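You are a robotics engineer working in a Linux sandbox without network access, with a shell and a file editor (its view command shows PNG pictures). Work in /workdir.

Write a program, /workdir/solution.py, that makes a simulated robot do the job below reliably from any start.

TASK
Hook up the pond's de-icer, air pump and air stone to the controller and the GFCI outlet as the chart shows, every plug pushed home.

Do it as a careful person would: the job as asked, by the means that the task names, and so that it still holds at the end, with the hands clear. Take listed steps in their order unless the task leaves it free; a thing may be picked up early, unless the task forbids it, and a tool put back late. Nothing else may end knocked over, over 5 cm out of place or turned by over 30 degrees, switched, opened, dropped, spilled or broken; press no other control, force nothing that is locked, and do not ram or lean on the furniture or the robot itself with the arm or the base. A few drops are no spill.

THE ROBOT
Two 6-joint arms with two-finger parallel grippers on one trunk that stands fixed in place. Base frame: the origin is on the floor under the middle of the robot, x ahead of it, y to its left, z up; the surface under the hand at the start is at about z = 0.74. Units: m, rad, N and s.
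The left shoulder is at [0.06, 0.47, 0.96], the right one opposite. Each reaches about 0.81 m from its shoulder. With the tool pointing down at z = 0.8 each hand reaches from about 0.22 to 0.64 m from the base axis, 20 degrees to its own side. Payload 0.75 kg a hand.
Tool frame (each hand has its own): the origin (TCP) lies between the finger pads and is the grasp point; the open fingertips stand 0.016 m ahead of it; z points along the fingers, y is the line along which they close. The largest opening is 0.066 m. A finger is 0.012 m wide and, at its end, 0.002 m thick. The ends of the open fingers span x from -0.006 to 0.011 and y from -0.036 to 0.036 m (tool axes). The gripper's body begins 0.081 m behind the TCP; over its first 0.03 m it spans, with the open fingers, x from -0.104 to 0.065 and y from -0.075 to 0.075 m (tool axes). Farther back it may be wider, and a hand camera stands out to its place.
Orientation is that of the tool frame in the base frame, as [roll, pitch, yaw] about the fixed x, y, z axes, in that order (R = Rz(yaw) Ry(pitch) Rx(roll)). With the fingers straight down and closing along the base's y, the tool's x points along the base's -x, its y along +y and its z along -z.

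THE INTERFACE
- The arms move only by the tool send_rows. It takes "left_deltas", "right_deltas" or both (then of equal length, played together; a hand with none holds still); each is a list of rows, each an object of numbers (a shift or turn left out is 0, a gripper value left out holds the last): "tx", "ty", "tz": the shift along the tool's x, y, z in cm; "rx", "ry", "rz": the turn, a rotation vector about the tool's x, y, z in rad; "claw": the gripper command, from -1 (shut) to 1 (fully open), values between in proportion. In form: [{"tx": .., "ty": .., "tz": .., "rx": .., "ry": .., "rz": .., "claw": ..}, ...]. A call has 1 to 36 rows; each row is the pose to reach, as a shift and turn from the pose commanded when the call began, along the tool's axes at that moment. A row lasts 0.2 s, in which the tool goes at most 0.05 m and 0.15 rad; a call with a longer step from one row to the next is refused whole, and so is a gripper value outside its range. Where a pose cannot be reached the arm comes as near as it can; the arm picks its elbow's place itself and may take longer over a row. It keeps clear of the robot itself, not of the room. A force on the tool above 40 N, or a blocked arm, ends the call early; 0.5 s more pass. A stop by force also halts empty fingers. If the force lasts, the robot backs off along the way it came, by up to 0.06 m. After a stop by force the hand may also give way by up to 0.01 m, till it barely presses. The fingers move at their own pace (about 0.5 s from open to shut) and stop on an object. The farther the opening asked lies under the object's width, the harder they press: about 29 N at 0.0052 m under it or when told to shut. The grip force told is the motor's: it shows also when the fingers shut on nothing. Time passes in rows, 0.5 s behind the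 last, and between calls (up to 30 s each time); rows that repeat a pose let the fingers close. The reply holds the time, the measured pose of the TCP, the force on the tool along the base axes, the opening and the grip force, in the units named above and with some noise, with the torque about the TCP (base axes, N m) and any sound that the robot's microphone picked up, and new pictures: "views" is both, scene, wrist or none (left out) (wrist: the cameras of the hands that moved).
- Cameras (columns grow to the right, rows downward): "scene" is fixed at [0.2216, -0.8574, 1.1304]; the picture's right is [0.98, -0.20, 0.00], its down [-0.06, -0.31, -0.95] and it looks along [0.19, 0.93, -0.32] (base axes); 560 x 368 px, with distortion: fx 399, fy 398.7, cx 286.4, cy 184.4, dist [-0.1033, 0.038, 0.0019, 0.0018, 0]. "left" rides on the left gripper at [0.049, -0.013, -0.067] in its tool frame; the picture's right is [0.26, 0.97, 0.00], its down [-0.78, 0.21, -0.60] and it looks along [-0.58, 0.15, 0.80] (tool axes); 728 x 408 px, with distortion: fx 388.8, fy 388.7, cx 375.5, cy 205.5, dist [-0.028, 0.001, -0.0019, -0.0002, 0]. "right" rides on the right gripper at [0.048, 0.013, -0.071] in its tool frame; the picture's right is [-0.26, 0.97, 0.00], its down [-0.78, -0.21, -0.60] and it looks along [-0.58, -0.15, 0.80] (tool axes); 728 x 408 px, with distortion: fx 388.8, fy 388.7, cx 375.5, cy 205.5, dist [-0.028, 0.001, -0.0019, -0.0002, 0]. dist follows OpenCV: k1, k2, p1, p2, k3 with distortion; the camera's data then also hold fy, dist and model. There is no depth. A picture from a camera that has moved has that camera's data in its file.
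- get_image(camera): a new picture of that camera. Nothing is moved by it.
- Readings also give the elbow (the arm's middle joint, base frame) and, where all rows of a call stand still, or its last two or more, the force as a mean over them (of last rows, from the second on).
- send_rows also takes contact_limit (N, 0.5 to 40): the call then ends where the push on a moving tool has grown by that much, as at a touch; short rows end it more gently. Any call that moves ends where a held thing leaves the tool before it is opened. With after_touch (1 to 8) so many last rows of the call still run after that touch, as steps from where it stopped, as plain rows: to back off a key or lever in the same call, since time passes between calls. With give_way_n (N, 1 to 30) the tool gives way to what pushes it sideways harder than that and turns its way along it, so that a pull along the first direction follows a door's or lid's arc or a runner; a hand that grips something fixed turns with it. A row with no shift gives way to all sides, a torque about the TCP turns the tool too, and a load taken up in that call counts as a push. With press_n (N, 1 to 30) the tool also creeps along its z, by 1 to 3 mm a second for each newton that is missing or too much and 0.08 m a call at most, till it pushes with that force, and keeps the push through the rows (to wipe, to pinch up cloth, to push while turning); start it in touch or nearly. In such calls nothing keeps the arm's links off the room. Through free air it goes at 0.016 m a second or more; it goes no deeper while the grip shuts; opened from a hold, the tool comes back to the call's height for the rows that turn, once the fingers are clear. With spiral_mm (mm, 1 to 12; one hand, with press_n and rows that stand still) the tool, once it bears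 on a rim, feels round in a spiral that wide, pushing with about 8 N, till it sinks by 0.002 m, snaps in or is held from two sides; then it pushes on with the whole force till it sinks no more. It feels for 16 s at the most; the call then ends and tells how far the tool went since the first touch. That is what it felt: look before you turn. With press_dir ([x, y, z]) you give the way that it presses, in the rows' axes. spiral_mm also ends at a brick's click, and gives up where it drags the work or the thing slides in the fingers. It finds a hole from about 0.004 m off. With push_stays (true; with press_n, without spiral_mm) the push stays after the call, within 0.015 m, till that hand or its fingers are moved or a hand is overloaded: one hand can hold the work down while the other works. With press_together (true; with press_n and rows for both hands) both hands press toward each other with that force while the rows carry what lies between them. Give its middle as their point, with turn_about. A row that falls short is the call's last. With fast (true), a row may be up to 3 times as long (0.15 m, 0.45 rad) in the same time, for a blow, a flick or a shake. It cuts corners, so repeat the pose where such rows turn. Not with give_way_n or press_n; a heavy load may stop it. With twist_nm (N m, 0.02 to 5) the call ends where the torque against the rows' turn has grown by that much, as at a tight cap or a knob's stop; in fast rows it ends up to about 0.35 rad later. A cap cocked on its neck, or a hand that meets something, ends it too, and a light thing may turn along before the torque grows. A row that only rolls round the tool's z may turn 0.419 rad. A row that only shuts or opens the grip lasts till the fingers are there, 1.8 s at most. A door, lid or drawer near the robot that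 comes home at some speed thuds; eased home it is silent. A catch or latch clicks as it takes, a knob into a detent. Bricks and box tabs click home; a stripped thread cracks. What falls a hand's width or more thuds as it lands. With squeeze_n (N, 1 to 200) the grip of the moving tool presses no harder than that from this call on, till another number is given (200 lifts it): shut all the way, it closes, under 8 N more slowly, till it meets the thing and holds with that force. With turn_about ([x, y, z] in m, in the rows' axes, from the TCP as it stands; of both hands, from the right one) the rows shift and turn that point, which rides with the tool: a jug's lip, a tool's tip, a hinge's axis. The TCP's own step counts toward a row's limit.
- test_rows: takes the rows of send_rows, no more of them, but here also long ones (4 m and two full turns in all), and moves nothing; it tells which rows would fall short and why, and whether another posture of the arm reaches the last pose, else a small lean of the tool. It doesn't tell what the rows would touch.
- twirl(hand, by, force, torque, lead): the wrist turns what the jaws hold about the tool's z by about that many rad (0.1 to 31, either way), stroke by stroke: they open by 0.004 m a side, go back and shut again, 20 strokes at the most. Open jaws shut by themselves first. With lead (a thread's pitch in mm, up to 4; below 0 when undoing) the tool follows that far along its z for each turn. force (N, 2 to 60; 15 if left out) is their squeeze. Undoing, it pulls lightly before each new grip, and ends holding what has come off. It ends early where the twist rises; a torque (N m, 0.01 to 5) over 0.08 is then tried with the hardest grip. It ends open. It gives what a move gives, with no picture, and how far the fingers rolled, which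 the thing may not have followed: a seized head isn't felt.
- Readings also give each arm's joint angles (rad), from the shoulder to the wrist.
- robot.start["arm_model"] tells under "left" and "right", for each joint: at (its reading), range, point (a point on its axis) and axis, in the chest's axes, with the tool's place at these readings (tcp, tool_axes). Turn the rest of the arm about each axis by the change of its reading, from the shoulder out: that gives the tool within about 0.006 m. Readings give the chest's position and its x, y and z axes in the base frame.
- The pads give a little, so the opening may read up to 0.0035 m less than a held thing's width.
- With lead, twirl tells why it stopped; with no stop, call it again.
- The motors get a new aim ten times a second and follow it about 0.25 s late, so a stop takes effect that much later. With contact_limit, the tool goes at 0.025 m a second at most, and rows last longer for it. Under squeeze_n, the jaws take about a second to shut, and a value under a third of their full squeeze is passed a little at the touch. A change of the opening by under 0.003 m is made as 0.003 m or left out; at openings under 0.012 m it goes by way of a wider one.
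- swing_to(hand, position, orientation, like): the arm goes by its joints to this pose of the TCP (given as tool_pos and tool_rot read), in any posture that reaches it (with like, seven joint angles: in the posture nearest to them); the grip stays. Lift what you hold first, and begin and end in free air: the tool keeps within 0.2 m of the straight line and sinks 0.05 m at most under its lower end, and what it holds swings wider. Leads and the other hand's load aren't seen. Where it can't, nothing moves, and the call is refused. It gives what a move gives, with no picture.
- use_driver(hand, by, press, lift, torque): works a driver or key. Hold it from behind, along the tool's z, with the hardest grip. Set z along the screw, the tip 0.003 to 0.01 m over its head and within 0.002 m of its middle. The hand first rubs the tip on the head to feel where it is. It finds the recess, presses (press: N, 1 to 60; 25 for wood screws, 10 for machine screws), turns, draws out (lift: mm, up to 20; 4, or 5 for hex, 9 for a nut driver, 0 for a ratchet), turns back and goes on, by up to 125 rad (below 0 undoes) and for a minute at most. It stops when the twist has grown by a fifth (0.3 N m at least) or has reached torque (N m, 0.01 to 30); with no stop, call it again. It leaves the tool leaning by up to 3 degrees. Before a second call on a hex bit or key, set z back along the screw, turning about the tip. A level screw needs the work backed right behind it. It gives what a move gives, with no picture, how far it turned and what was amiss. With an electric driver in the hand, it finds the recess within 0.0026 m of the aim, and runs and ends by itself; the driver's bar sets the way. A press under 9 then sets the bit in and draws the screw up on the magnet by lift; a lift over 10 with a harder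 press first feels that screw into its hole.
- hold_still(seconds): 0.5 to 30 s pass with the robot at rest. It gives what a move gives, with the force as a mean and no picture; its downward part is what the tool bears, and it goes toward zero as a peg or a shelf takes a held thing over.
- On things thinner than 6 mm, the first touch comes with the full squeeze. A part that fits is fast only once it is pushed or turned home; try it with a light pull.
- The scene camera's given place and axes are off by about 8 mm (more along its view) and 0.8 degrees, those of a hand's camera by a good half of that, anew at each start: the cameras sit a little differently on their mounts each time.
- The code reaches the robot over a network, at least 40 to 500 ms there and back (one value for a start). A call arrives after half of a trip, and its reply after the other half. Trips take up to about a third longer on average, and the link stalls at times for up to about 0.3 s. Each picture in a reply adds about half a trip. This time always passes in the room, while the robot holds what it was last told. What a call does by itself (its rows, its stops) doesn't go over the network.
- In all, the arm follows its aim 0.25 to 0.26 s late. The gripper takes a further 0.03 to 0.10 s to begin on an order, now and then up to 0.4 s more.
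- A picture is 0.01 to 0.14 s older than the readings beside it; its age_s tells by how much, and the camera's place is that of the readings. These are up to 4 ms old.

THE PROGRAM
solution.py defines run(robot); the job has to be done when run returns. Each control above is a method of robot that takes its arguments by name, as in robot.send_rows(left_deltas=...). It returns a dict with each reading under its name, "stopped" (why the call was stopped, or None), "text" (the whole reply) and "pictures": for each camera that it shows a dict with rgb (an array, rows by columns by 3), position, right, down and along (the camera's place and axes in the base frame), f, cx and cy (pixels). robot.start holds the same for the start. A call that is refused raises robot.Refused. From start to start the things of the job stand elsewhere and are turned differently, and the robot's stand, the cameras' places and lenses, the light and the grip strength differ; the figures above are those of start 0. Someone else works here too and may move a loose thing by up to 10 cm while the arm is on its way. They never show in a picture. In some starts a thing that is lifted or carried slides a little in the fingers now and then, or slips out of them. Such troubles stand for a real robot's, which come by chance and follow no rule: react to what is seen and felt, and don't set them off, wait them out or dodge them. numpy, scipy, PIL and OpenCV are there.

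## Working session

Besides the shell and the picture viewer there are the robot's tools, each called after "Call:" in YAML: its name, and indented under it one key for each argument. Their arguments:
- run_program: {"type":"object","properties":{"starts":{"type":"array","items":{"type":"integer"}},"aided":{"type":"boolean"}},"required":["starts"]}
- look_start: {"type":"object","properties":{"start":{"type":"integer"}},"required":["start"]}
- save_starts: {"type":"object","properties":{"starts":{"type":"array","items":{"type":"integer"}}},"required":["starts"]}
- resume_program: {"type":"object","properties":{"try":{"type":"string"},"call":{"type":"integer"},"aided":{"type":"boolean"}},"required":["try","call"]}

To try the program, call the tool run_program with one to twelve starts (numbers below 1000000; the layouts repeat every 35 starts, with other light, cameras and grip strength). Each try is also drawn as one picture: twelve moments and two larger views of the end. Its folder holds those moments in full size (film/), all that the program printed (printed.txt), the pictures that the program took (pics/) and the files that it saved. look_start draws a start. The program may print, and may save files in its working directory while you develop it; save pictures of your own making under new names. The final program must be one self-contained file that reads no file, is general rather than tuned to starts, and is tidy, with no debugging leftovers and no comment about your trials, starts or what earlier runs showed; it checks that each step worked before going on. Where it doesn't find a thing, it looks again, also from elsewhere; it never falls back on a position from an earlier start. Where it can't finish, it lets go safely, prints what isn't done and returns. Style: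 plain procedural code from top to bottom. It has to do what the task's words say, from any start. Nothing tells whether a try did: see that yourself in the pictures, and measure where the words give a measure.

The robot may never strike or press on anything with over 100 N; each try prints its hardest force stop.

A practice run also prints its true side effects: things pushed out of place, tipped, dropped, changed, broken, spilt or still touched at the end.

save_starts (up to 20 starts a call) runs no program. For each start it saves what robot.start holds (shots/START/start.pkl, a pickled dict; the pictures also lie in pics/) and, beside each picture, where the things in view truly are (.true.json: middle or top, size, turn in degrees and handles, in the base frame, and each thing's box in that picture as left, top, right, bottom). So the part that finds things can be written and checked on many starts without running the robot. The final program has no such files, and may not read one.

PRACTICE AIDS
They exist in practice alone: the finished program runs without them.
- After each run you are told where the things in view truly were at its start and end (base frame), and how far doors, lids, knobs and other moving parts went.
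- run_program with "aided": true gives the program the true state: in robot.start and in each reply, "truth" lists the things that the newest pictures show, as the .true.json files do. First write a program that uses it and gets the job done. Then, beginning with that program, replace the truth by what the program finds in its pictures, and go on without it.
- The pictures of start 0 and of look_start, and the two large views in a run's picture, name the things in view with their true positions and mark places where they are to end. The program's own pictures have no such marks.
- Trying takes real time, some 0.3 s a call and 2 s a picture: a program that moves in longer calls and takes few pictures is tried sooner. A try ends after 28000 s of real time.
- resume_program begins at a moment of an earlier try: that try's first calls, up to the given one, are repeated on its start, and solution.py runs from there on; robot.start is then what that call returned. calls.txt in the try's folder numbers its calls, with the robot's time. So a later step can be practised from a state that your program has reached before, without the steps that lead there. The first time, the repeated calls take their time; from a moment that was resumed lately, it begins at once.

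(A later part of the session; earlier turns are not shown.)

```bash
cd /workdir; cat dev/p5_act.py dev/logger.py
```

```text
# ---------------------------------------------------------------- finding plugs

def mate_of(socket):
    """The socket at the other end of a socket's lead, and the distance between that lead's plugs."""
    for inner, outer, length in LEADS:
        if socket in (inner, outer):
            return (outer if socket == inner else inner), length


def likely_plugs(view, site, kind):
    """What may be plugs of a kind in a view, as (score, pose), best first. A partly hidden one scores low."""
    found = [(score, pose) for score, pose in plugs_in(view, site, kind) if score > 0.55]
    if found and not is_round(kind):
        rivals = [entry for entry in plugs_in(view, site, "mains" if kind == "appliance" else "appliance") if wholly_shown(view, entry[1])]
        found = [(score, pose) for score, pose in found
                 if not any(other > score and apart(pose, there)[0] < 0.025 for other, there in rivals)]
    return sorted(((score * (1 if wholly_shown(view, pose) else 0.75), pose) for score, pose in found), key=first, reverse=True)


def note_plugs(site, views):
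    """Notes where the survey shows the plug for each socket."""
    for inner, outer, _ in LEADS:
        found = {kind: sorted((entry for view in views for entry in likely_plugs(view, site, kind) if entry[0] > 0.62), key=first, reverse=True)
                 for kind in {KINDS[inner], KINDS[outer]}}
        ends = [pose for _, pose in found[KINDS[inner]][:1]]
        ends += [pose for _, pose in found[KINDS[outer]] if all(apart(pose, end)[0] > 0.05 for end in ends)][:1]
        sockets = [inner, outer] if found[KINDS[inner]] else [outer]
        if KINDS[inner] == KINDS[outer] and ends:
            outward = np.sign(MARKS[outer][1])
            ends.sort(key=lambda pose: outward * pose[1, 3])
        site["loose"].update(zip(sockets, ends))


def use(robot, site, arm):
    """Clears the way for one arm, and parks this one too if it has lost track of its command."""
    for other in site["arms"]:
        if other is not arm or other["astray"]:
            park(robot, other)


def look_at(robot, site, point, distance, heading):
    """A view of a point, from about a distance and between the open fingers of the hand that has it easiest."""
    options = []
    for arm, turned, tipped, scale in product(site["arms"], (0, -0.5, 0.5), (0, 0.2, 0.4), (1.0, 0.8, 0.6, 1.3)):
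        axes = hand_axes(heading + turned, tipped - 0.25)
        pose = frame(point - axes @ (arm["mount"][:3, 3] + scale * distance * np.array([-0.48, 0, 0.88])), axes)
        cost = awkwardness(site, arm, pose, WIDEST) + abs(turned) + 3 * tipped + 4 * abs(scale - 1)
        cost += 0.5 * (apart(tool_now(arm), parking(arm))[0] < 0.04) + 2 * abs(point[1] - arm["shoulder"][1])
        options.append((cost, arm, pose))
    cost, arm, pose = min(options, key=first)
    if cost == np.inf:
        return None
    use(robot, site, arm)
    travel(robot, arm, pose, WIDEST)
    return look(robot, arm)


def find_plug(robot, site, socket):
    """Looks for a socket's plug: first where it should lie, then all over the bench, and closer
    at whatever is doubtful. None if it doesn't show."""
    kind, (mate, length) = KINDS[socket], mate_of(socket)
    front = lying(site, seat_of(site, socket) @ frame((-0.13, 0, 0)), kind)
    expected = site["loose"].get(socket, front)[:3, 3]
    anchor = lying(site, seat_of(site, mate) @ frame((-0.08, 0, 0)), kind)[:3, 3]
    sweep = [np.array([x, y, expected[2]]) for x in (0.42, 0.27) for y in np.arange(-0.5, 0.61, 0.18)]
    if mate in site["plugged"]:
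        expected = anchor + (expected - anchor) * min(1, (length - 0.11) / np.linalg.norm(expected - anchor))
        sweep = [point for point in sweep if np.linalg.norm(point - anchor) < length + 0.05]
    sweep.sort(key=lambda point: np.linalg.norm(point - expected))
    looks, doubtful = [(point, 0.36, 0.0) for point in [expected] + sweep], []
    while looks:
        view = look_at(robot, site, *looks.pop(0))
        found = likely_plugs(view, site, kind) if view else []
        if mate in site["plugged"]:
            found = [entry for entry in found if np.linalg.norm(entry[1][:3, 3] - anchor) < length + 0.05]
        elif mate in site["loose"] and KINDS[mate] == kind and len(looks) > 6:
            found = [entry for entry in found if np.linalg.norm(entry[1][:3, 3] - expected) < apart(entry[1], site["loose"][mate])[0]]
        if found and found[0][0] > 0.78:
            return found[0][1]
        for score, pose in found[:1]:
            before = sum(apart(pose, there)[0] < 0.04 for _, there in doubtful)
            doubtful.append((score, pose))
            if before < 2:
                looks.insert(0, (pose[:3, 3], 0.26, -np.sign(pose[1, 3]) * before))
    return max(doubtful, key=first)[1] if doubtful else None


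# --------------------------------------------------------------- handling plugs

def holding(arm, kind):
    return abs(arm["now"]["width"] - PLUGS[kind][1] + 0.001) < 0.0025


def let_go(robot, arm):
    """Opens the fingers a little and draws the hand back."""
    grip(robot, arm, max(arm["now"]["width"] + 0.01, 0.022))
    move(robot, arm, frame(UP * 0.01) @ tool_now(arm) @ frame((0, 0, -0.055)), pace=0.02)


def pick_up(robot, site, kind, plug, way):
    """Picks a lying plug up. Returns its pose in the hand, or None with the hand empty."""
    arm, shape = way["arm"], (way["tilt"], way["lean"], way["along"])
    grasp, hold, opening = grasp_of(kind, plug, *shape)
    use(robot, site, arm)
    travel(robot, arm, hover_over(grasp), opening)
    score, plug = plug_on_bench(look(robot, arm), kind, plug, 0.008)
    grasp = grasp_of(kind, level(plug[:3, 3], np.arctan2(plug[1, 0], plug[0, 0])), *shape)[0]
    if score < 0.6 or awkwardness(site, arm, grasp, opening) == np.inf:
        return None
    creep(robot, arm, frame(UP * 0.002) @ grasp, grasp[:3, 2], (-30, -23, -16, -10, -5, -1, 2, 4, 6, 8, 10, 12), (0, 0, 0.016))
    grip(robot, arm, 0)
    if holding(arm, kind):
        hold = hold @ frame(((inverse(tool_now(arm) @ hold) @ plug)[0, 3], 0, 0))
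        move(robot, arm, frame(UP * 0.01) @ tool_now(arm) @ frame((0, 0, -0.03)), pace=0.012)
        seen = plug_in_hand(look(robot, arm), kind, hold) if holding(arm, kind) else None
        if seen is not None:
            return seen
        if arm["now"]["width"] > 0.003:
            move(robot, arm, frame(UP * 0.002) @ grasp, pace=0.012)
    let_go(robot, arm)
    return None


def carry(robot, site, arm, hold, target):
    """Takes the held plug away from the devices, over the leads and down to a pose."""
    row, here = site["row"], tool_now(arm) @ hold
    goals = []
    for pose in (here, target):
        x, y, _ = apply(inverse(row), pose[:3, 3])
        goals.append(frame(apply(row, [min(x, -0.085), y, 0.072]), pose[:3, :3]) @ inverse(hold))
    move(robot, arm, *goals, target @ inverse(hold), pace=0.022)


def put_down(robot, site, socket, arm, hold, place):
    """Lays the held plug on the bench."""
    carry(robot, site, arm, hold, frame(UP * 0.025) @ place)
    creep(robot, arm, place @ inverse(hold), -UP, (-14, -8, -3, 0, 2, 4, 6, 8))
    let_go(robot, arm)
    site["loose"][socket] = place


def aim_at(view, site, socket):
    """The seat of a socket, put right by where its mark shows in a view."""
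    row, seat = site["row"], seat_of(site, socket)
    seen = measure_mark(view, row, socket, 0.35)
    if seen is None:
        return seat
    camera, middle = camera_of(view), mark_at(row, socket)
    slopes = (pixels(view, camera, middle + 0.001 * row[:3, 1:3].T) - pixels(view, camera, middle)).T / 0.001
    return seat @ frame(np.r_[0, np.linalg.solve(slopes, seen - pixels(view, camera, middle))])


def past(arm, seat, hold):
    """How far the held plug has got past its seat; below zero while it stands out."""
    return (inverse(seat) @ tool_now(arm) @ hold)[0, 3]


def drive(robot, arm, seat, hold, force, most):
    """Pushes the held plug straight along its seat's axis, harder whenever it lags, until it snaps home or
    the force has reached the most. Returns that force."""
    while force <= most and not arm["snapped"]:
        before = past(arm, seat, hold)
        if before > 0.004 or arm["now"]["width"] < 0.002:
            break
        if not push(robot, arm, seat @ frame((before + 0.0015, 0, 0)) @ inverse(hold), seat, force):
            break
        force += 2.0 if past(arm, seat, hold) - before < 0.001 and not arm["snapped"] else 0.0
    return force


def ease_off(robot, arm, seat, hold, force):
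    """Gives a plug that has snapped home a last push, and takes the force off."""
    for load in ([force] if arm["snapped"] else []) + [0.0]:
        push(robot, arm, seat @ frame((past(arm, seat, hold), 0, 0)) @ inverse(hold), seat, load)


def plug_in(robot, site, socket, arm, hold):
    """Takes the held plug to its socket and pushes it in as far as the grip on its body allows. The hand ends empty."""
    kind = KINDS[socket]
    nose, roll = PLUGS[kind][3], way_in(site, socket, arm, hold)[1]
    before = rolled(seat_of(site, socket) @ frame((-0.065, 0, 0.004)), roll)
    carry(robot, site, arm, hold, before)
    for left, up in [(0, 0), (0, 0), (0, 1.5), (0, -1.5), (1.5, 0), (-1.5, 0), (0, 3), (0, -3)]:
        view = look(robot, arm)
        seen = plug_in_hand(view, kind, hold) if holding(arm, kind) else None
        if seen is None:
            break
        hold = seen
        cost, roll = way_in(site, socket, arm, hold)
        if cost == np.inf:
            break
        seat = rolled(aim_at(view, site, socket) @ frame((0, left / 1000, up / 1000)), roll)
        creep(robot, arm, seat @ frame((-nose, 0, 0)) @ inverse(hold), seat[:3, 0],
              (-27, -19, -13, -9, -6, -4, -2, 0, 2, 4, 6, 8, 10), apply(hold, (HALF_BODY + nose, 0, 0)))
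        touch = past(arm, seat, hold)
        force = drive(robot, arm, seat, hold, 2.0, 7.0)
        inside = past(arm, seat, hold) > min(touch + 0.0015, 0.003 - nose)
        if inside:
            force = drive(robot, arm, seat, hold, force, 14.0)
            inside = past(arm, seat, hold) > 0.003 - nose
        ease_off(robot, arm, seat, hold, force)
        if inside:
            site["plugged"].add(socket)
            site["loose"].pop(socket, None)
            if arm["snapped"]:
                site["home"].add(socket)
            let_go(robot, arm)
            return
        move(robot, arm, frame(UP * 0.006) @ before @ inverse(hold), pace=0.015)
    place = rest_for(site, socket, [{"cost": 0, "arm": arm, "hold": hold}])[2]
    if arm["now"]["width"] > 0.003 and place is not None:
        put_down(robot, site, socket, arm, hold, place)
    else:
        site["loose"].pop(socket, None)
        let_go(robot, arm)


def inspect(robot, site, socket):
    """Looks at the plug in a socket and notes whether it is in and home. Returns its seat and its gap."""
    arm, roll, hold = from_behind(site, socket)
    use(robot, site, arm)
    travel(robot, arm, hover_over(rolled(seat_of(site, socket) @ frame((-0.01, 0, 0)), roll) @ inverse(hold)), 0.044)
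    view = look(robot, arm)
    seat = aim_at(view, site, socket)
    gap = gap_at(view, KINDS[socket], seat)
    if gap is None:
        site["plugged"].discard(socket)
    if gap is None or gap > 0.0028:
        site["home"].discard(socket)
    return seat, gap


def push_home(robot, site, socket):
    """Takes a plug that stands out of its socket by its sleeve and pushes against its body until it is home."""
    seat, gap = inspect(robot, site, socket)
    if gap is None:
        return
    if gap < 0.0012 and socket in site["pushed"]:
        site["home"].add(socket)
        return
    arm, roll, hold = from_behind(site, socket)
    seat = rolled(seat, roll)
    goal = seat @ frame((-gap - 0.0015, 0, 0)) @ inverse(hold)
    move(robot, arm, frame(-0.017 * seat[:3, 0]) @ goal, opening=0.028, pace=0.015)
    creep(robot, arm, goal, seat[:3, 0], (-12, -8, -5, -2, 0))
    if 0.003 < grip(robot, arm, 0) < PLUGS[KINDS[socket]][1] + 0.002:
        force = drive(robot, arm, seat, hold, 8.0, 34.0)
        ease_off(robot, arm, seat, hold, min(force, 34.0))
        site["pushed"].add(socket)
        if arm["snapped"]:
            site["home"].add(socket)
    let_go(robot, arm)


def fetch(robot, site, socket):
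    """Finds a socket's plug and plugs it in, or lays it down better where it lies awkwardly.
    Tells whether it found the plug and a way to it."""
    kind, plug = KINDS[socket], find_plug(robot, site, socket)
    if plug is None:
        return False
    plug = site["loose"][socket] = lying(site, plug, kind)
    grasps = grasps_for(site, kind, plug)
    cost, way = direct_plan(site, socket, grasps)
    place = None
    if cost > 16:
        _, way, place = rest_for(site, socket, grasps)
    if way is None:
        return False
    hold = pick_up(robot, site, kind, plug, way)
    if hold is not None and place is not None:
        put_down(robot, site, socket, way["arm"], hold, place)
    elif hold is not None:
        plug_in(robot, site, socket, way["arm"], hold)
    return True


def connect(robot, site, socket):
    """Works at one socket until its plug is home, or for so many attempts."""
    for _ in range(6):
        if socket in site["home"]:
            return
        if socket in site["plugged"]:
            push_home(robot, site, socket)
        elif not fetch(robot, site, socket):
            return


def run(robot):
    arms = [new_arm(robot.start, name) for name in SIDE]
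    row, views = survey(robot, arms)
    site = {"arms": arms, "row": row, "loose": {}, "plugged": set(), "pushed": set(), "home": set()}
    note_plugs(site, [view for view in views if view["read"][2, 3] > 0.95])
    inner = sorted((lead[0] for lead in LEADS), key=lambda socket: -site["loose"].get(socket, np.eye(4))[0, 3])
    for _ in range(2):
        for socket in inner + ["GFCI", "de-icer", "12 V", "stone"]:
            connect(robot, site, socket)
        for socket in MARKS:
            if socket in site["plugged"]:
                inspect(robot, site, socket)
        if len(site["home"]) == len(MARKS):
            break
    for arm in arms:
        park(robot, arm)
    print("not home:", [socket for socket in MARKS if socket not in site["home"]])


# ---- development only
import pickle, time, traceback
LOG = []
TAG = ['']
NOTES = []
np.set_printoptions(precision=1, suppress=True, linewidth=200)


def say(*a):
    NOTES.append(f'{len(LOG) - 1:4d} ' + ' '.join(str(x) for x in a))


class Spy:
    def __init__(self, robot):
        self.robot, self.Refused, self.start = robot, robot.Refused, robot.start
        self.keep('start', {}, robot.start)

    def keep(self, name, args, r):
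        d = {k: v for k, v in r.items() if k not in ('pictures', 'text')}
        d['pictures'] = {}
        for c, p in (r.get('pictures') or {}).items():
            p = dict(p)
            p['png'] = cv2.imencode('.png', np.asarray(p.pop('rgb'))[:, :, ::-1])[1].tobytes()
            d['pictures'][c] = p
        d.update(call=name, args=args, tag=TAG[0], marks=[])
        LOG.append(d)
        odd = {k: v for k, v in r.items() if (k in ('stopped', 'heard') or 'reach' in k or 'short' in k) and v and v != 'snap'}
        if odd: say('   !!', odd)
        return r

    def __getattr__(self, name):
        return lambda **k: self.keep(name, k, getattr(self.robot, name)(**k))


def _p(p):
    return None if p is None else f'{p[:3, 3] * 1e3} h{np.degrees(np.arctan2(p[1, 0], p[0, 0])):.0f} p{np.degrees(np.arcsin(p[2, 0])):.1f}'


def _h(h):
    return None if h is None else f'{h[:3, 3] * 1e3} tilt{np.degrees(np.arcsin(h[2, 0])):.1f} yaw{np.degrees(np.arcsin(h[1, 0])):.1f}'


def _way(w):
    return None if w is None else f"{w['arm']['name']} " + ' '.join(f'{k}{np.degrees(w[k]):.0f}' for k in ('tilt', 'lean') if k in w) + f" along{w.get('along', 0) * 1e3:.0f} c{w['cost']:.1f}"


DEPTH = []


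def spy(name, after=None, before=None, only_under=None):
    if name not in globals(): return
    f = globals()[name]
    def g(*a, **k):
        on = only_under is None or (DEPTH and DEPTH[-1] in only_under)
        if before and on: before(*a, **k)
        DEPTH.append(name)
        try: r = f(*a, **k)
        finally: DEPTH.pop()
        try:
            if after and on: after(r, *a, **k)
        except Exception as e: say('SPY', name, repr(e))
        return r
    globals()[name] = g


def _mark(kind, pose):
    if pose is not None: LOG[-1]['marks'].append((kind, pose))


def _cal(r, arms, views):
    say('cal', None if r[0] is None else _p(r[0]), [sum(s[0]['arm'] is a for s in r[1]) for a in arms], [(np.degrees(a['offsets']), a['mount'][:3, 3] * 1e3) for a in arms])
    pickle.dump((r[0], [(a['offsets'], a['mount'], a['wood'], a['shade']) for a in arms]), open('cal.pkl', 'wb'))


def _rel(arm, seat, hold):
    return (inverse(seat) @ tool_now(arm) @ hold)[:3, 3] * 1e3


def _f(v):
    return '(' + ','.join(f'{x:.1f}' for x in v) + ')'


STEPS, CUR = [], []
spy('calibrate', _cal)
spy('find_fingers', lambda r, a, v: r or say('FINGERS NOT FITTED', a['name']))
spy('note_plugs', lambda r, site, v: [say('  loose', k, _p(p)) for k, p in site['loose'].items()])
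spy('connect', lambda r, robot, site, socket, *a: socket in site['home'] or say('=> FAILED', socket), lambda robot, site, socket, *a: (TAG.__setitem__(0, socket), socket in site['home'] or say('==', socket, f"t={max(d.get('time_s') or 0 for d in LOG)}")))
spy('likely_plugs', lambda r, view, site, kind: ([_mark(kind, p) for s, p in r], say('  sees', view['arm']['name'], [f'{s:.2f} {_p(p)}' for s, p in r[:2]])), only_under=['find_plug'])
for _n in ('find_plug', 'plugs_in', 'fetch', 'plug_in'): spy(_n)
spy('rest_for', lambda r, *a: say('  rest', f'{r[0]:.1f}', _way(r[1]), _p(r[2])))
spy('direct_plan', lambda r, *a: say('  direct', f'{r[0]:.1f}', _way(r[1])), only_under=['fetch'])
spy('pick_up', lambda r, *a: r is None and say('  NOT picked'))
spy('plug_on_bench', lambda r, view, kind, pose, *a: (_mark(kind, r[1]), say('  hover', f'{r[0]:.2f}', _p(r[1]), 'moved', (r[1] - pose)[:3, 3] * 1e3)), only_under=['pick_up'])


def _creep_at(r, robot, arm, *a, **k):
    goal, way, point = CUR
    e = (apply(tool_now(arm), point) - apply(goal, point)) * 1e3
    side = goal[:3, 1]
    STEPS.append(_f([e @ way, e @ side, e @ np.cross(way, side)]))


spy('command', _creep_at, only_under=['creep'])
spy('creep', lambda r, *a: say('  creep', ' '.join(STEPS[-6:])), lambda robot, arm, goal, way, st, point=(0, 0, 0): (STEPS.clear(), CUR.__setitem__(slice(None), (goal, way, point))))
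spy('grip', lambda r, robot, arm, opening, **k: opening == 0 and say('  grip', r))
spy('best_match', lambda r, *a, **k: STEPS.append(f'{r[0]:.2f}' + _f(r[1][[0, 2, 4]] * [1e3, 1e3, 57])), only_under=['plug_in_hand', 'gap_at'])
spy('fit_plug', lambda r, view, kind, *a: (STEPS.append(f'share{r[1]:.2f}'), _mark(kind, r[0])), only_under=['plug_in_hand', 'gap_at'])
spy('plug_in_hand', lambda r, view, kind, hold, *a: say('  in hand', _h(r), ' '.join(STEPS)), lambda *a: STEPS.clear())
spy('gap_at', lambda r, *a: say('  gap', TAG[0], None if r is None else f'{r * 1e3:.1f}', ' '.join(STEPS)), lambda *a: STEPS.clear())
spy('inspect', None, lambda robot, site, socket: TAG.__setitem__(0, socket))
spy('aim_at', lambda r, view, site, socket: say('  aim', (inverse(seat_of(site, socket)) @ r)[1:3, 3] * 1e3), only_under=['plug_in'])
spy('push', lambda r, robot, arm, pose, seat, force: STEPS.append(f"{force:.0f}:{_rel(arm, *CUR)[0]:.1f}"), only_under=['drive'])
spy('drive', lambda r, robot, arm, seat, hold, *a: STEPS and say('  drive', ' '.join(STEPS), 'end', _f(_rel(arm, seat, hold)), 'F', _f(arm['now']['force']), 'SNAP' if arm['snapped'] else ''),
    lambda robot, arm, seat, hold, *a: (STEPS.clear(), CUR.__setitem__(slice(None), (seat, hold))))
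spy('put_down', lambda r, *a: say('  put down'))
_run = run


def run(robot):
    t = time.process_time()
    try:
        _run(Spy(robot))
    except Exception:
        say(traceback.format_exc()); print(traceback.format_exc()[-600:])
    finally:
        say('cpu', round(time.process_time() - t))
        pickle.dump(LOG, open('log.pkl', 'wb'))
        open('notes.txt', 'w').write('\n'.join(NOTES) + '\n')
```

```bash
cd /workdir; cut -c1-260 runs/012_start0/notes.txt
```

```text
  44 cal [511.   49.4 738.2] h-0 p0.0 [17, 21] [(array([-0.8,  0. , -0. ,  1.9, -1.3,  0.8]), array([ 49.9, -13.2, -83.2])), (array([ 0.2,  0.2,  0.2, -0.4, -2.4,  0.2]), array([ 45.6,  13.1, -63.8]))]
  44   loose HEATER [422.3  93.4 747. ] h-90 p-0.1
  44   loose de-icer [424.2 525.  747.3] h89 p-0.1
  44   loose POWER [467.3 117.  747.4] h-92 p0.0
  44   loose GFCI [484.4 482.9 750.4] h87 p0.0
  44   loose PUMP [481.  -54.1 744.3] h93 p0.0
  44   loose 12 V [ 497.9 -382.7  744.3] h-87 p0.0
  44   loose AIR [240.8  32.2 745.4] h104 p0.0
  44   loose stone [ 319.  -297.6  746.1] h-77 p-0.0
  44 == PUMP t=70.1
  46   sees right ['1.00 [481.  -54.  744.6] h93 p-0.0', '1.00 [481.  -54.  744.6] h93 p-0.0']
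  46   direct 7.7 right tilt20 lean-20 along-3 c2.6
  48   hover 1.00 [481.2 -51.3 743.6] h93 p0.2 moved [ 0.1  2.7 -1.1]
  56   creep (-14.0,1.9,-0.8) (-9.9,0.8,-0.5) (-5.0,-1.2,0.9) (-1.4,-1.6,0.8) (-0.5,-1.6,0.9) (-0.1,-2.2,1.3)
  57   grip 0.0114
  59   in hand [ 3.5 -0.  15.4] tilt19.9 yaw-0.2 0.96(-2.0,0.0,0.0) 0.96(-3.0,-0.0,-6.8) share0.73
  62   in hand [ 3.3 -0.1 15.8] tilt19.0 yaw-0.1 0.99(1.0,0.0,2.3) 1.00(-2.0,1.0,-10.3) share0.82
  62   aim [ 0.5 -0.4]
  73   creep (-3.3,1.3,-0.2) (-2.9,1.2,-0.3) (-0.3,0.7,0.4) (1.1,0.4,-0.2) (2.1,0.5,-0.9) (2.3,0.5,-1.1)
  76   drive 2:-7.4 4:-6.8 6:-6.2 end (-6.2,0.6,-1.3) F (-8.0,-3.1,-0.8) 
  82   drive 8:-5.5 10:-4.0 10:-3.3 12:-2.1 12:-1.5 14:-0.8 end (-0.8,0.9,0.7) F (-13.7,0.5,-0.5) 
  88   gap PUMP None 0.36(-14.0,0.0,0.0) share0.56
  91   sees right []
  94   sees left ['0.85 [502.1 -12.4 745.1] h5 p-0.0', '0.42 [381.1 -72.1 744.3] h55 p0.0']
  94   direct 7.2 right tilt25 lean10 along-3 c2.2
  97   hover 0.26 [503.6  -1.7 735.9] h-9 p-1.8 moved [ 1.5 10.7 -8.8]
  97   NOT picked
 100   sees right ['0.86 [492.7   3.  744.8] h3 p-0.0', '0.82 [497.8   3.1 745.3] h-178 p-0.0']
 100   direct 5.8 right tilt25 lean10 along-3 c0.9
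 102   hover 0.24 [503.3  -3.6 746.4] h-8 p0.4 moved [10.7 -6.6  1.7]
 102   NOT picked
 105   sees right ['0.99 [ 407.7 -251.3  744. ] h-70 p-0.1', '0.99 [ 407.8 -251.3  744. ] h-70 p-0.1']
 108   sees left ['0.86 [496.7 -10.7 745.1] h-180 p-0.0', '0.42 [381.9 -70.4 744.5] h58 p-0.0']
 108   direct inf None
 108   rest inf None None
 108 => FAILED PUMP
 108 == POWER t=193.7
 110   sees left ['0.96 [468.  117.1 747.3] h-92 p0.0', '0.96 [468.  117.1 747.3] h-92 p0.0']
 110   direct 9.0 left tilt15 lean10 along-3 c3.3
 112   hover 0.91 [468.  116.9 746.9] h-92 p-0.3 moved [ 0.1 -0.2 -0.3]
 120   creep (-16.5,-0.2,-0.2) (-8.8,-1.2,-1.1) (-4.0,-0.2,-0.4) (-0.8,-0.3,-0.6) (-0.6,1.0,0.1) (-0.1,1.7,0.5)
 121   grip 0.021
 123   in hand [ 2.3 -0.   8.6] tilt15.8 yaw0.2 0.95(0.0,0.0,-2.3) 0.98(1.0,-2.0,-6.8) share0.97
 125   in hand [ 2.2 -0.   8.6] tilt16.4 yaw0.0 0.92(0.0,0.0,-2.3) 0.96(4.0,-5.0,-3.4) share0.94
 125   aim [0.1 0.4]
 135   creep (-4.7,-0.6,-1.3) (-2.8,-0.3,-0.2) (-2.3,-0.0,-0.1) (-0.0,-1.2,0.7) (0.8,-1.2,0.5) (0.9,-0.5,-0.3)
 138   drive 2:-10.3 4:-9.7 6:-9.0 end (-9.0,0.2,-0.6) F (-7.5,1.3,-0.6) 
 143   drive 8:-8.9 10:-8.0 12:-6.9 12:-5.9 14:-5.4 end (-5.4,0.2,0.0) F (-18.9,5.3,-0.9) 
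 149   gap POWER 5.0 0.48(-6.0,0.0,0.0) share0.57
 155   creep (-16.3,3.4,-8.7) (-8.0,0.6,-1.4) (-6.3,0.9,-1.0) (-2.5,-0.0,0.1) (-0.5,-0.6,0.2)
 156   grip 0.0066
 165   drive 8:-7.8 10:-7.5 12:-7.3 14:-6.3 14:-6.3 16:-6.2 18:-6.0 20:-4.4 20:-2.8 end (-2.8,-2.5,0.9) F (-25.2,7.5,-0.3) SNAP
 169 == HEATER t=282.4
 172   sees left ['1.00 [422.3  93.8 747.1] h-90 p-0.1', '1.00 [422.3  93.8 747.1] h-90 p-0.1']
 172   direct 3.8 left tilt20 lean0 along-3 c0.0
 174   hover 1.00 [422.5  92.3 747.9] h-90 p-0.1 moved [ 0.1 -1.5  0.6]
 183   creep (-9.3,-0.6,-1.3) (-4.9,-0.1,-0.6) (-1.4,0.1,0.3) (1.8,0.7,-0.3) (1.9,1.4,0.3) (1.9,1.8,0.5)
 184   grip 0.0165
 186   in hand [3.3 0.1 9. ] tilt19.9 yaw-0.3 0.82(-2.0,0.0,2.3) 0.88(2.0,-3.0,-6.8) share0.75
 188   in hand [3.2 0.1 9.2] tilt19.5 yaw-0.8 0.90(-2.0,0.0,2.3) 0.97(-3.0,4.0,6.8) share0.75
 188   aim [0.3 0.1]
 199   creep (-4.1,-0.4,0.4) (-1.9,-1.1,0.7) (-0.0,0.8,-0.8) (1.2,-1.2,-0.4) (1.3,-1.1,-0.4) (1.3,-1.2,-0.5)
 203   drive 2:-10.8 4:-10.8 6:-8.8 6:-8.4 end (-8.4,-0.5,-0.8) F (-10.2,3.5,0.6) 
 208   drive 8:-7.9 10:-6.4 10:-6.0 12:-5.3 14:-4.8 end (-4.8,-0.8,-0.6) F (-14.8,0.1,0.0) 
 214   gap HEATER 5.0 0.52(-8.0,0.0,0.0) share0.64
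 220   creep (-15.8,4.3,-8.9) (-9.7,2.1,-3.5) (-5.1,0.1,0.4) (-3.0,0.1,1.1) (-1.3,-0.3,0.8)
 221   grip 0.0069
 229   drive 8:-7.4 10:-7.3 12:-7.2 14:-7.2 16:-7.0 18:-6.5 20:-6.2 22:-2.0 end (-2.0,-0.1,1.0) F (-23.7,1.8,-0.5) SNAP
 233 == AIR t=374.4
 236   sees left ['1.00 [241.   32.7 745.6] h103 p-0.0', '1.00 [241.   32.7 745.6] h103 p-0.0']
 236   direct 3.5 right tilt20 lean10 along-3 c0.3
 239   hover 1.00 [240.3  34.3 747.4] h103 p-0.0 moved [-0.7  1.6  1.6]
 247   creep (-15.6,-0.7,-1.6) (-10.1,1.0,-0.1) (-5.4,-0.9,0.2) (-1.1,0.2,1.1) (0.5,-0.2,0.7) (0.8,-0.6,0.9)
 248   grip 0.0138
 250   in hand [ 2.3  0.  12.5] tilt19.5 yaw-0.1 0.92(1.0,0.0,0.0) 0.92(-1.0,-0.0,-10.3) share0.78
 253   in hand [ 2.2 -0.  12.7] tilt19.3 yaw0.4 0.92(1.0,0.0,2.3) 0.92(-2.0,2.0,3.4) share0.71
 253   aim [ 0.7 -0.4]
 265   creep (-1.8,0.4,0.7) (-0.0,0.1,-1.0) (1.9,0.0,-0.4) (3.1,0.3,-0.5) (3.4,0.4,-0.5) (4.1,0.5,-0.6)
 269   drive 2:-8.7 4:-7.1 4:-6.9 6:-6.6 end (-6.6,0.4,-0.3) F (-9.3,-3.0,0.4) 
 273   drive 8:-5.9 10:-5.4 12:-4.9 14:-4.6 end (-4.6,0.9,-0.6) F (-16.6,-2.5,-2.1) 
 279   gap AIR 4.9 0.62(-7.0,0.0,0.0) share0.90
 285   creep (-17.7,-4.0,-6.7) (-7.0,-1.2,-2.3) (-4.4,0.5,-0.7) (-3.1,1.5,-0.8) (-0.8,-0.3,-0.6)
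 286   grip 0.0066
 294   drive 8:-7.2 10:-7.2 12:-7.1 14:-6.4 16:-6.5 18:-6.1 20:-4.0 20:-3.2 end (-3.2,0.3,1.0) F (-23.9,-4.2,-0.1) SNAP
 298 == GFCI t=470.0
 302   sees left ['0.91 [368.  281.2 750.3] h65 p-0.1', '0.91 [368.  281.2 750.3] h65 p-0.1']
 302   direct 3.0 left tilt20 lean0 along-3 c0.0
 304   hover 0.97 [369.2 282.4 750.4] h63 p0.0 moved [1.2 1.2 0.2]
 312   creep (-18.4,-0.7,0.9) (-15.0,-1.5,0.7) (-7.0,-0.1,-0.1) (-1.2,0.1,1.0) (0.7,0.6,0.7) (0.7,0.4,0.8)
 313   grip 0.0258
 315   in hand [ 1.8 -0.4  6.5] tilt19.7 yaw-0.0 0.93(0.0,0.0,0.0) 1.00(2.0,-4.0,-13.7) share0.75
 317   in hand [ 1.6 -0.7  7. ] tilt19.4 yaw-0.0 0.97(0.0,0.0,2.3) 1.00(3.0,-3.0,-6.8) share0.75
 317   aim [0.3 0.1]
 330   creep (1.0,1.1,0.3) (3.0,0.4,0.3) (3.8,0.7,0.3) (5.3,0.3,-0.4) (7.2,0.4,-1.3) (7.6,0.5,-1.6)
 333   drive 2:-12.0 4:-11.4 6:-10.9 end (-10.9,0.7,-1.0) F (-11.4,4.8,0.9) 
 340   drive 8:-9.3 8:-8.7 10:-7.3 10:-6.9 12:-5.7 12:-5.3 14:-5.4 end (-5.4,0.0,-1.0) F (-18.8,4.1,-1.6) 
 346   gap GFCI 5.2 0.94(-3.0,0.0,0.0) share0.96
 352   creep (-17.1,3.5,-6.3) (-9.5,-0.8,-0.7) (-5.5,-0.7,-0.2) (-2.3,0.1,-0.1) (-0.4,0.4,-0.9)
 353   grip 0.0066
 359   drive 8:-7.3 10:-7.2 12:-7.2 14:-6.9 16:-6.0 18:-2.5 end (-2.5,-0.3,0.4) F (-22.0,3.6,-0.6) SNAP
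 363 == de-icer t=565.6
 366   sees left []
 368   sees left []
 370   sees left []
 372   sees left []
 374   sees left []
 376   sees left []
 378   sees left []
 380   sees left []
 383   sees right []
 385   sees right []
 387   sees right []
 389   sees right []
 389 => FAILED de-icer
 389 == 12 V t=606.2
 391   sees right ['0.62 [ 407.5 -248.2  745.1] h-71 p-0.1']
 393   sees right ['1.00 [ 407.7 -250.7  745.3] h-70 p-0.0', '1.00 [ 407.7 -250.7  745.3] h-70 p-0.0']
 393   direct 3.7 right tilt20 lean0 along-3 c0.0
 395   hover 1.00 [ 408.1 -251.8  744.1] h-70 p-0.1 moved [ 0.4 -1.2 -0.6]
 403   creep (-18.5,0.6,0.6) (-14.7,1.2,0.9) (-8.0,0.3,0.3) (-1.9,0.9,0.7) (0.9,-0.1,0.3) (0.9,0.1,0.3)
 404   grip 0.0117
 406   in hand [ 2.3  0.1 11.9] tilt20.5 yaw0.1 0.91(-1.0,0.0,-2.3) 0.92(1.0,-3.0,3.4) share0.76
 408   in hand [ 2.3  0.1 11.9] tilt20.0 yaw0.3 0.98(0.0,0.0,2.3) 0.99(-1.0,1.0,-10.3) share0.94
 408   aim [ 0.4 -0.1]
 419   creep (-4.8,-0.0,-0.1) (-1.6,0.7,0.5) (0.1,-0.3,-0.0) (1.2,1.0,-0.1) (1.8,1.1,-0.2) (2.9,1.1,-0.4)
 422   drive 2:-7.0 4:-6.6 6:-6.2 end (-6.2,1.1,-0.5) F (-11.5,-2.9,0.6) 
 426   drive 8:-5.9 10:-5.6 12:-5.4 14:-4.5 end (-4.5,1.3,-0.5) F (-14.3,1.0,-0.9) 
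 431   gap 12 V 3.4 0.53(-7.0,0.0,0.0) share0.57
 437   creep (-17.9,-4.0,-5.2) (-8.2,-1.2,-2.0) (-5.5,0.6,-1.0) (-3.2,0.9,-0.9) (0.0,-0.7,-1.0)
 438   grip 0.0072
 445   drive 8:-4.8 10:-4.3 12:-4.3 14:-4.2 16:-4.1 18:-2.4 18:0.1 end (0.1,1.0,0.1) F (-22.7,-5.2,-1.4) SNAP
 449 == stone t=692.6
 452   sees right ['0.75 [ 234.2 -199.6  746. ] h-131 p-0.1', '0.75 [ 234.2 -199.6  746. ] h-131 p-0.1']
 454   sees right ['1.00 [ 232.9 -199.5  746.5] h-131 p-0.1', '1.00 [ 232.9 -199.5  746.5] h-131 p-0.1']
 454   direct 3.5 right tilt20 lean-20 along-3 c1.5
 456   hover 1.00 [ 232.3 -199.3  747.7] h-131 p-0.2 moved [-0.7  0.3  1.9]
 463   creep (-21.5,0.9,0.8) (-16.6,-0.2,0.6) (-13.6,-2.0,-0.3) (-10.0,-1.9,-0.8) (-3.5,-0.9,-0.6) (-1.1,-1.4,-0.2)
 464   grip 0.0138
 466   in hand [ 1.4  0.3 16.5] tilt19.9 yaw0.3 0.90(-2.0,0.0,0.0) 0.92(-1.0,-1.0,-3.4) share0.82
 469   in hand [ 1.   0.1 17.3] tilt19.3 yaw-0.2 0.93(1.0,0.0,2.3) 0.95(1.0,-2.0,-3.4) share0.81
 469   aim [ 0.3 -0.2]
 480   creep (-3.6,0.4,-0.3) (-3.1,0.1,-0.3) (-0.4,-0.7,0.6) (2.0,-0.1,-0.8) (2.5,0.3,-0.3) (2.9,0.3,-0.4)
 485   drive 2:-10.0 4:-9.0 4:-8.5 6:-7.5 6:-7.1 end (-7.1,0.8,-0.3) F (-7.9,-0.6,0.0) 
 490   drive 8:-5.9 8:-5.7 10:-5.0 12:-4.1 14:-3.6 end (-3.6,1.4,1.4) F (-21.0,-4.2,1.8) 
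 495   gap stone 2.7 0.56(-5.0,0.0,0.0) share0.92
 501   creep (-20.5,0.8,-5.4) (-6.6,-4.9,-1.1) (-2.9,-2.3,-0.6) (-1.4,-0.7,0.0) (0.5,0.4,-0.4)
 502   grip 0.0072
 508   drive 8:-3.8 10:-3.8 12:-3.6 14:-3.7 16:-1.9 16:-1.0 end (-1.0,1.4,0.8) F (-20.5,-3.5,-0.4) SNAP
 516   gap GFCI -1.4 0.93(2.0,0.0,0.0) share0.98
 519   gap HEATER None 0.39(-1.0,0.0,0.0) share0.42
 522   gap POWER 0.9 0.61(-2.0,0.0,0.0) share0.61
 526   gap 12 V 1.3 0.52(-9.0,0.0,0.0) share0.58
 529   gap AIR 0.4 0.55(-4.0,0.0,0.0) share0.63
 532   gap stone 2.5 0.53(-3.0,0.0,0.0) share0.67
 532 == PUMP t=820.2
 535   sees right ['0.86 [495.6   2.7 745.1] h-177 p-0.0']
 535   direct inf None
 535   rest inf None None
 535 => FAILED PUMP
 535 == HEATER t=824.8
 538   sees left []
 540   sees left ['0.70 [504.2 109.2 747.5] h180 p0.1']
 542   sees left ['0.80 [500.3 103.6 749.2] h-0 p0.0']
 542   direct 4.7 left tilt25 lean-5 along-3 c1.1
 544   hover 0.21 [505.5 101.8 747.8] h5 p0.3 moved [ 5.2 -1.8  0.5]
 544   NOT picked
 547   sees left ['0.76 [506.3 104.9 747.8] h-178 p0.1']
 549   sees left ['0.80 [500.  108.6 748.8] h-0 p0.0']
 549   direct 4.7 left tilt25 lean-5 along-3 c1.0
 551   hover 0.20 [506.3  99.3 747.3] h6 p0.1 moved [ 6.3 -9.2  0.1]
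 551   NOT picked
 554   sees left []
 556   sees left []
 558   sees left []
 560   sees left []
 562   sees left []
 565   sees right []
 568   sees left []
 571   sees right []
 574   sees left []
 577   sees right []
 580   sees left []
 583   sees right []
 586   sees left []
 589   sees right []
 591   sees right []
 591 => FAILED HEATER
 591 == de-icer t=918.8
 594   sees left ['0.50 [400.8 252.7 746.8] h-157 p0.1']
 596   sees left []
 598   sees left []
 600   sees left []
 602   sees left []
 604   sees left []
 606   sees left []
 608   sees left []
 610   sees left []
 613   sees right []
 615   sees right []
 617   sees right []
 619   sees right []
 621   sees right []
 623   sees right []
 623 => FAILED de-icer
 626   gap GFCI -0.5 0.93(1.0,0.0,0.0) share0.98
 629   gap POWER 0.7 0.60(-2.0,0.0,0.0) share0.61
 633   gap 12 V 0.5 0.52(-2.0,0.0,0.0) share0.44
 636   gap AIR 2.3 0.53(-4.0,0.0,0.0) share0.71
 639   gap stone 3.0 0.52(-3.0,0.0,0.0) share0.65
 641 cpu 50
```

```bash
cd /workdir; cat dev/marks.py dev/lib.py dev/view.py; OMP_NUM_THREADS=1 python dev/marks.py 012_start0 3 0 88 214 279 431 495 519 526 529 532
```

```text
# marks.py RUN cols half idx... : crops round the logged marks
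import sys; sys.path.insert(0,'/workdir/dev')
from lib import *
run=sys.argv[1]; L,arms,row,view=setup(run); ims=[]; half=int(sys.argv[3])
for i in map(int,sys.argv[4:]):
    while not L[i]["pictures"]: i-=1
    v=view(i); raw=v['rgb'][:,:,::-1].copy()
    raw=np.uint8(255*(raw/255.)**0.7)
    if not L[i]['marks'] or half==0:
        im=raw.copy()
        for k,p in L[i]['marks']: draw(v,k,p,im)
        im=im[::-1,::-1].copy()
        if half: im=cv2.resize(im,(420,236),interpolation=cv2.INTER_AREA)
    else:
        k,p=L[i]['marks'][0]; cam=camera_of(v); c=pixels(v,cam,p[:3,3]); s=420/(2*half)
        M=np.array([[-s,0,210+s*c[0]],[0,-s,210+s*c[1]]]); im=cv2.warpAffine(raw,M,(420,420),flags=cv2.INTER_CUBIC)
        P,N=outline(v,cam,k,p,2); at=pixels(v,cam,apply(p,P))@M[:,:2].T+M[:,2]
        for a in at: cv2.circle(im,(int(a[0]+.5),int(a[1]+.5)),1,(0,255,0),-1)
    cv2.putText(im,f"{i} {L[i]['tag']}",(5,18),0,.6,(0,255,255),1); ims.append(im)
sheet(ims,int(sys.argv[2]),'/workdir/tmp/v.png')
import sys, pickle, time
from itertools import product
sys.path.insert(0,'/workdir/dev')
import glob
for f in sorted(glob.glob('/workdir/dev/p[1-9]_*.py')): exec(open(f).read())
from view import load, sheet
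np.set_printoptions(precision=2, suppress=True, linewidth=170)
D=np.radians
def setup(run):
    L=load(run)
    arms={n:new_arm(L[0],n) for n in SIDE}
    row,cal=pickle.load(open(f'/workdir/runs/{run}/cal.pkl','rb'))
    if run=='005_start0': row[2,3]-=0.004
    for a,c in zip(arms.values(),cal):
        a['offsets'],a['mount'],a['wood'],a['shade']=c[:4]
    def view(i,name=None):
        name=name or [c for c in L[i]['pictures'] if c!='scene'][0]
        a=arms[name]; j=i
        while name+'_tool_pos' not in L[j]: j-=1
        a['now']=readings(L[j],name)
        return new_view(a,L[i]['pictures'][name])
    return L,arms,row,view
def draw(v,kind,pose,im=None,col=(0,255,0)):
    im=v['rgb'][:,:,::-1].copy() if im is None else im
    cam=camera_of(v); P,N=outline(v,cam,kind,pose,2); at=pixels(v,cam,apply(pose,P))
    for p in at[in_picture(v,at)]: im[int(p[1]+.5),int(p[0]+.5)]=col
    return im
def head(p): return np.degrees(np.arctan2(p[1,0],p[0,0]))
import pickle, cv2, numpy as np, sys
def load(run):
    L=pickle.load(open(f'/workdir/runs/{run}/log.pkl','rb'))
    for d in L:
        for c,p in d['pictures'].items():
            if 'png' in p: p['rgb']=cv2.imdecode(np.frombuffer(p['png'],np.uint8),1)[:,:,::-1].copy()
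    return L
def sheet(ims,cols,out,scale=1):
    ims=[cv2.resize(i,None,fx=scale,fy=scale,interpolation=cv2.INTER_AREA if scale<1 else cv2.INTER_CUBIC) for i in ims]
    H=max(i.shape[0] for i in ims); W=max(i.shape[1] for i in ims)
    ims=[np.pad(i,((0,H-i.shape[0]),(0,W-i.shape[1]),(0,0))) for i in ims]
    while len(ims)%cols: ims.append(np.zeros_like(ims[0]))
    cv2.imwrite(out,np.vstack([np.hstack(ims[j:j+cols]) for j in range(0,len(ims),cols)]))
if __name__=='__main__':
    L=load(sys.argv[1]); ims=[]
    for i in map(int,sys.argv[4:]):
        for c,p in L[i]['pictures'].items():
            im=(p['rgb'][::-1,::-1,::-1] if c!='scene' else p['rgb'][:,:,::-1]).copy()
            cv2.putText(im,f"{i} {L[i]['tag']}",(5,18),0,.6,(0,255,255),1); ims.append(im)
    sheet(ims,int(sys.argv[2]),'/workdir/tmp/v.png',float(sys.argv[3]))
```

View /workdir/tmp/v.png

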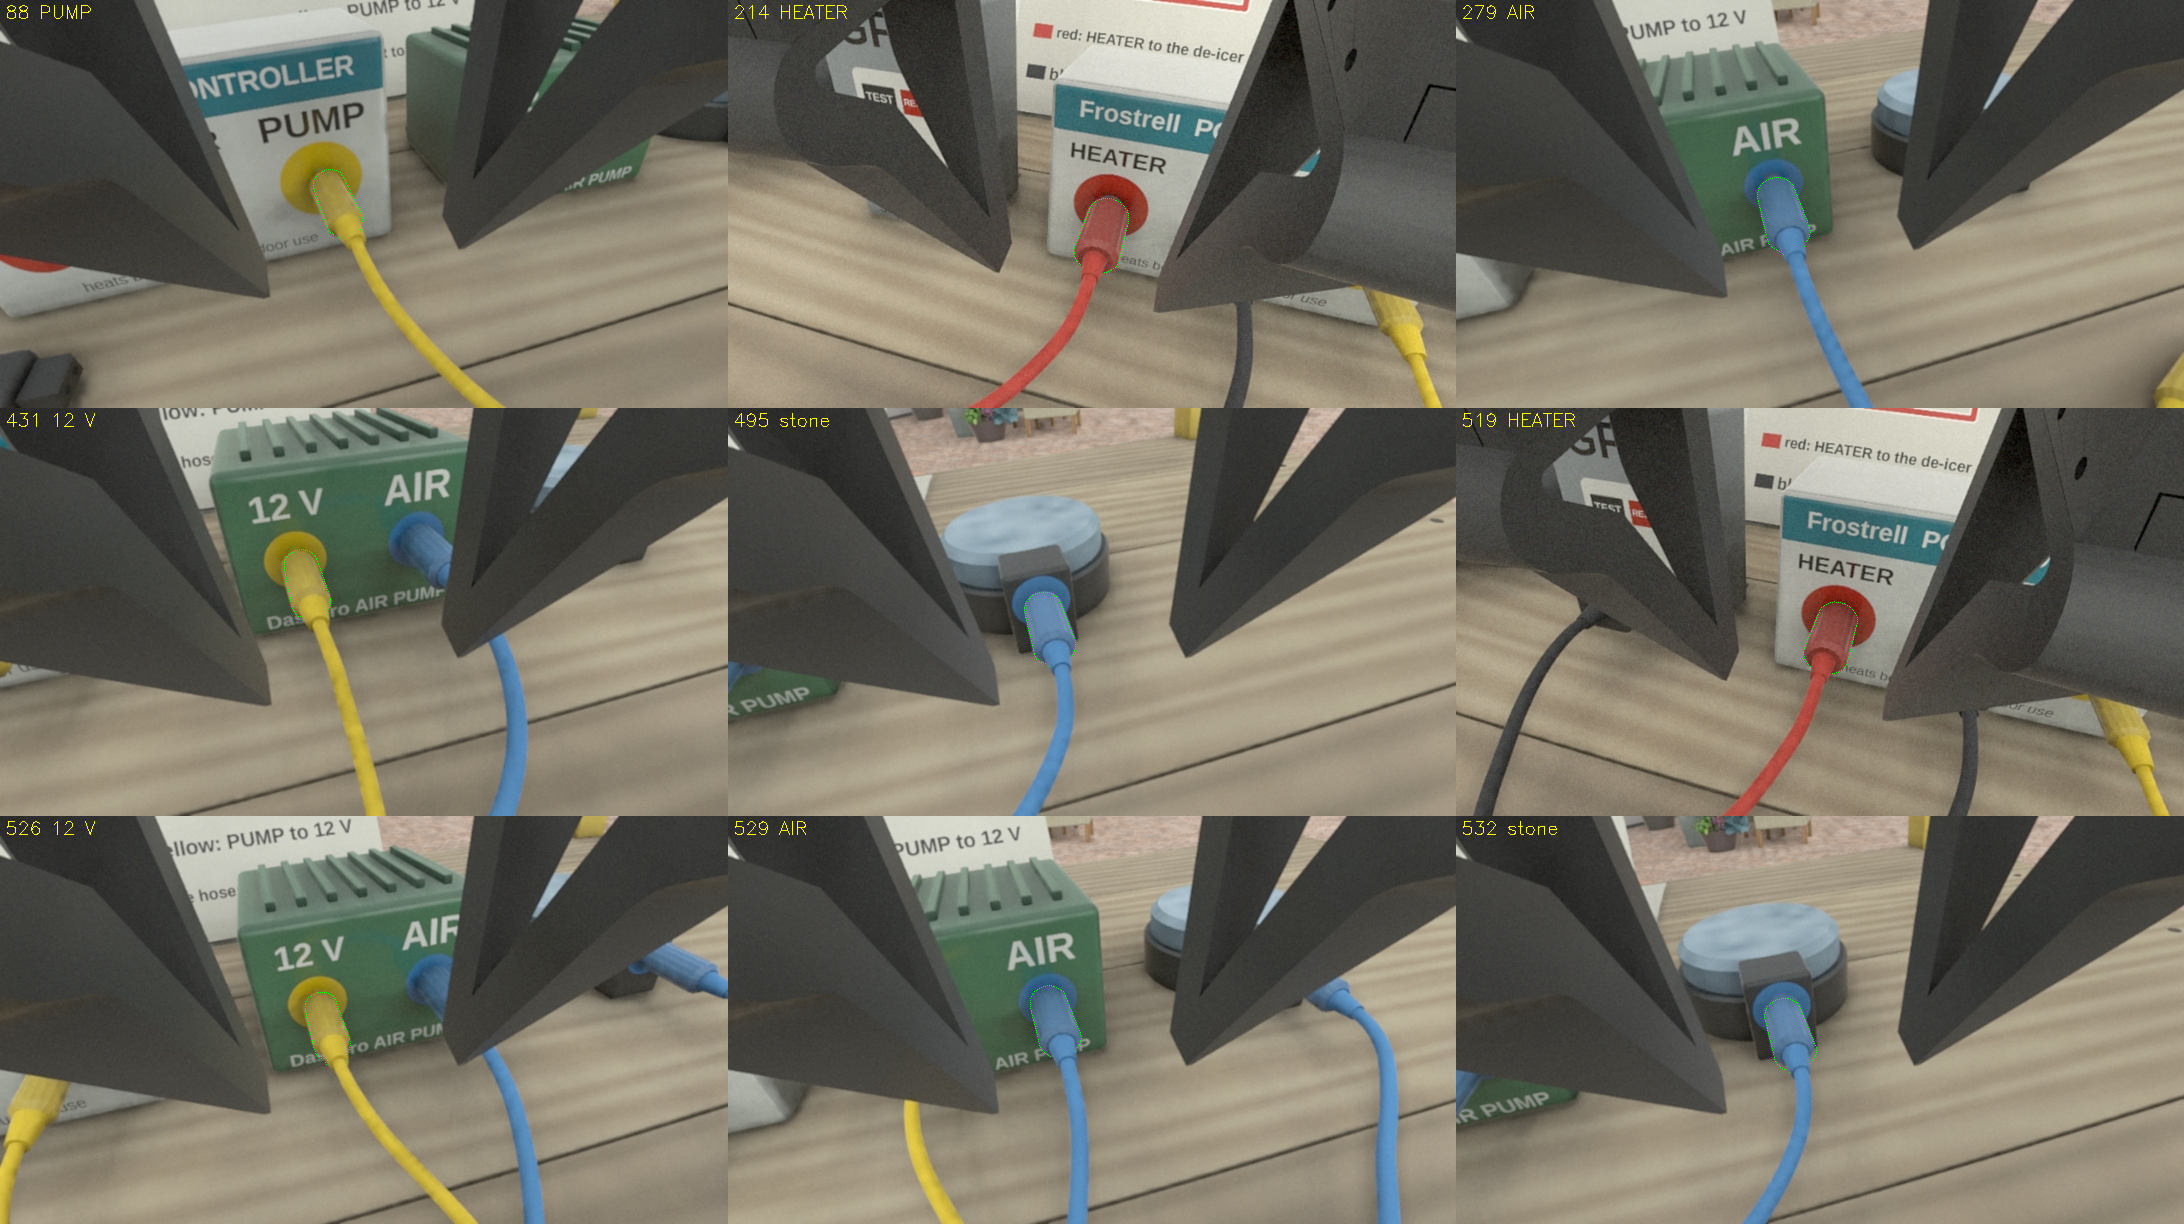

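```bash
cd /workdir; ls runs/012_start0 runs/012_start0/film; OMP_NUM_THREADS=1 python dev/marks.py 012_start0 3 0 110 172 302 366 368 370 372 594 596
```

```text
runs/012_start0:
cal.pkl
calls.txt
film
film.png
log.pkl
notes.txt
pics
printed.txt
solution.py

runs/012_start0/film:
00_0s.png
01_39s.png
02_89s.png
03_129s.png
04_184s.png
05_254s.png
06_314s.png
07_432s.png
08_595s.png
09_737s.png
10_862s.png
11_1000s.png
```

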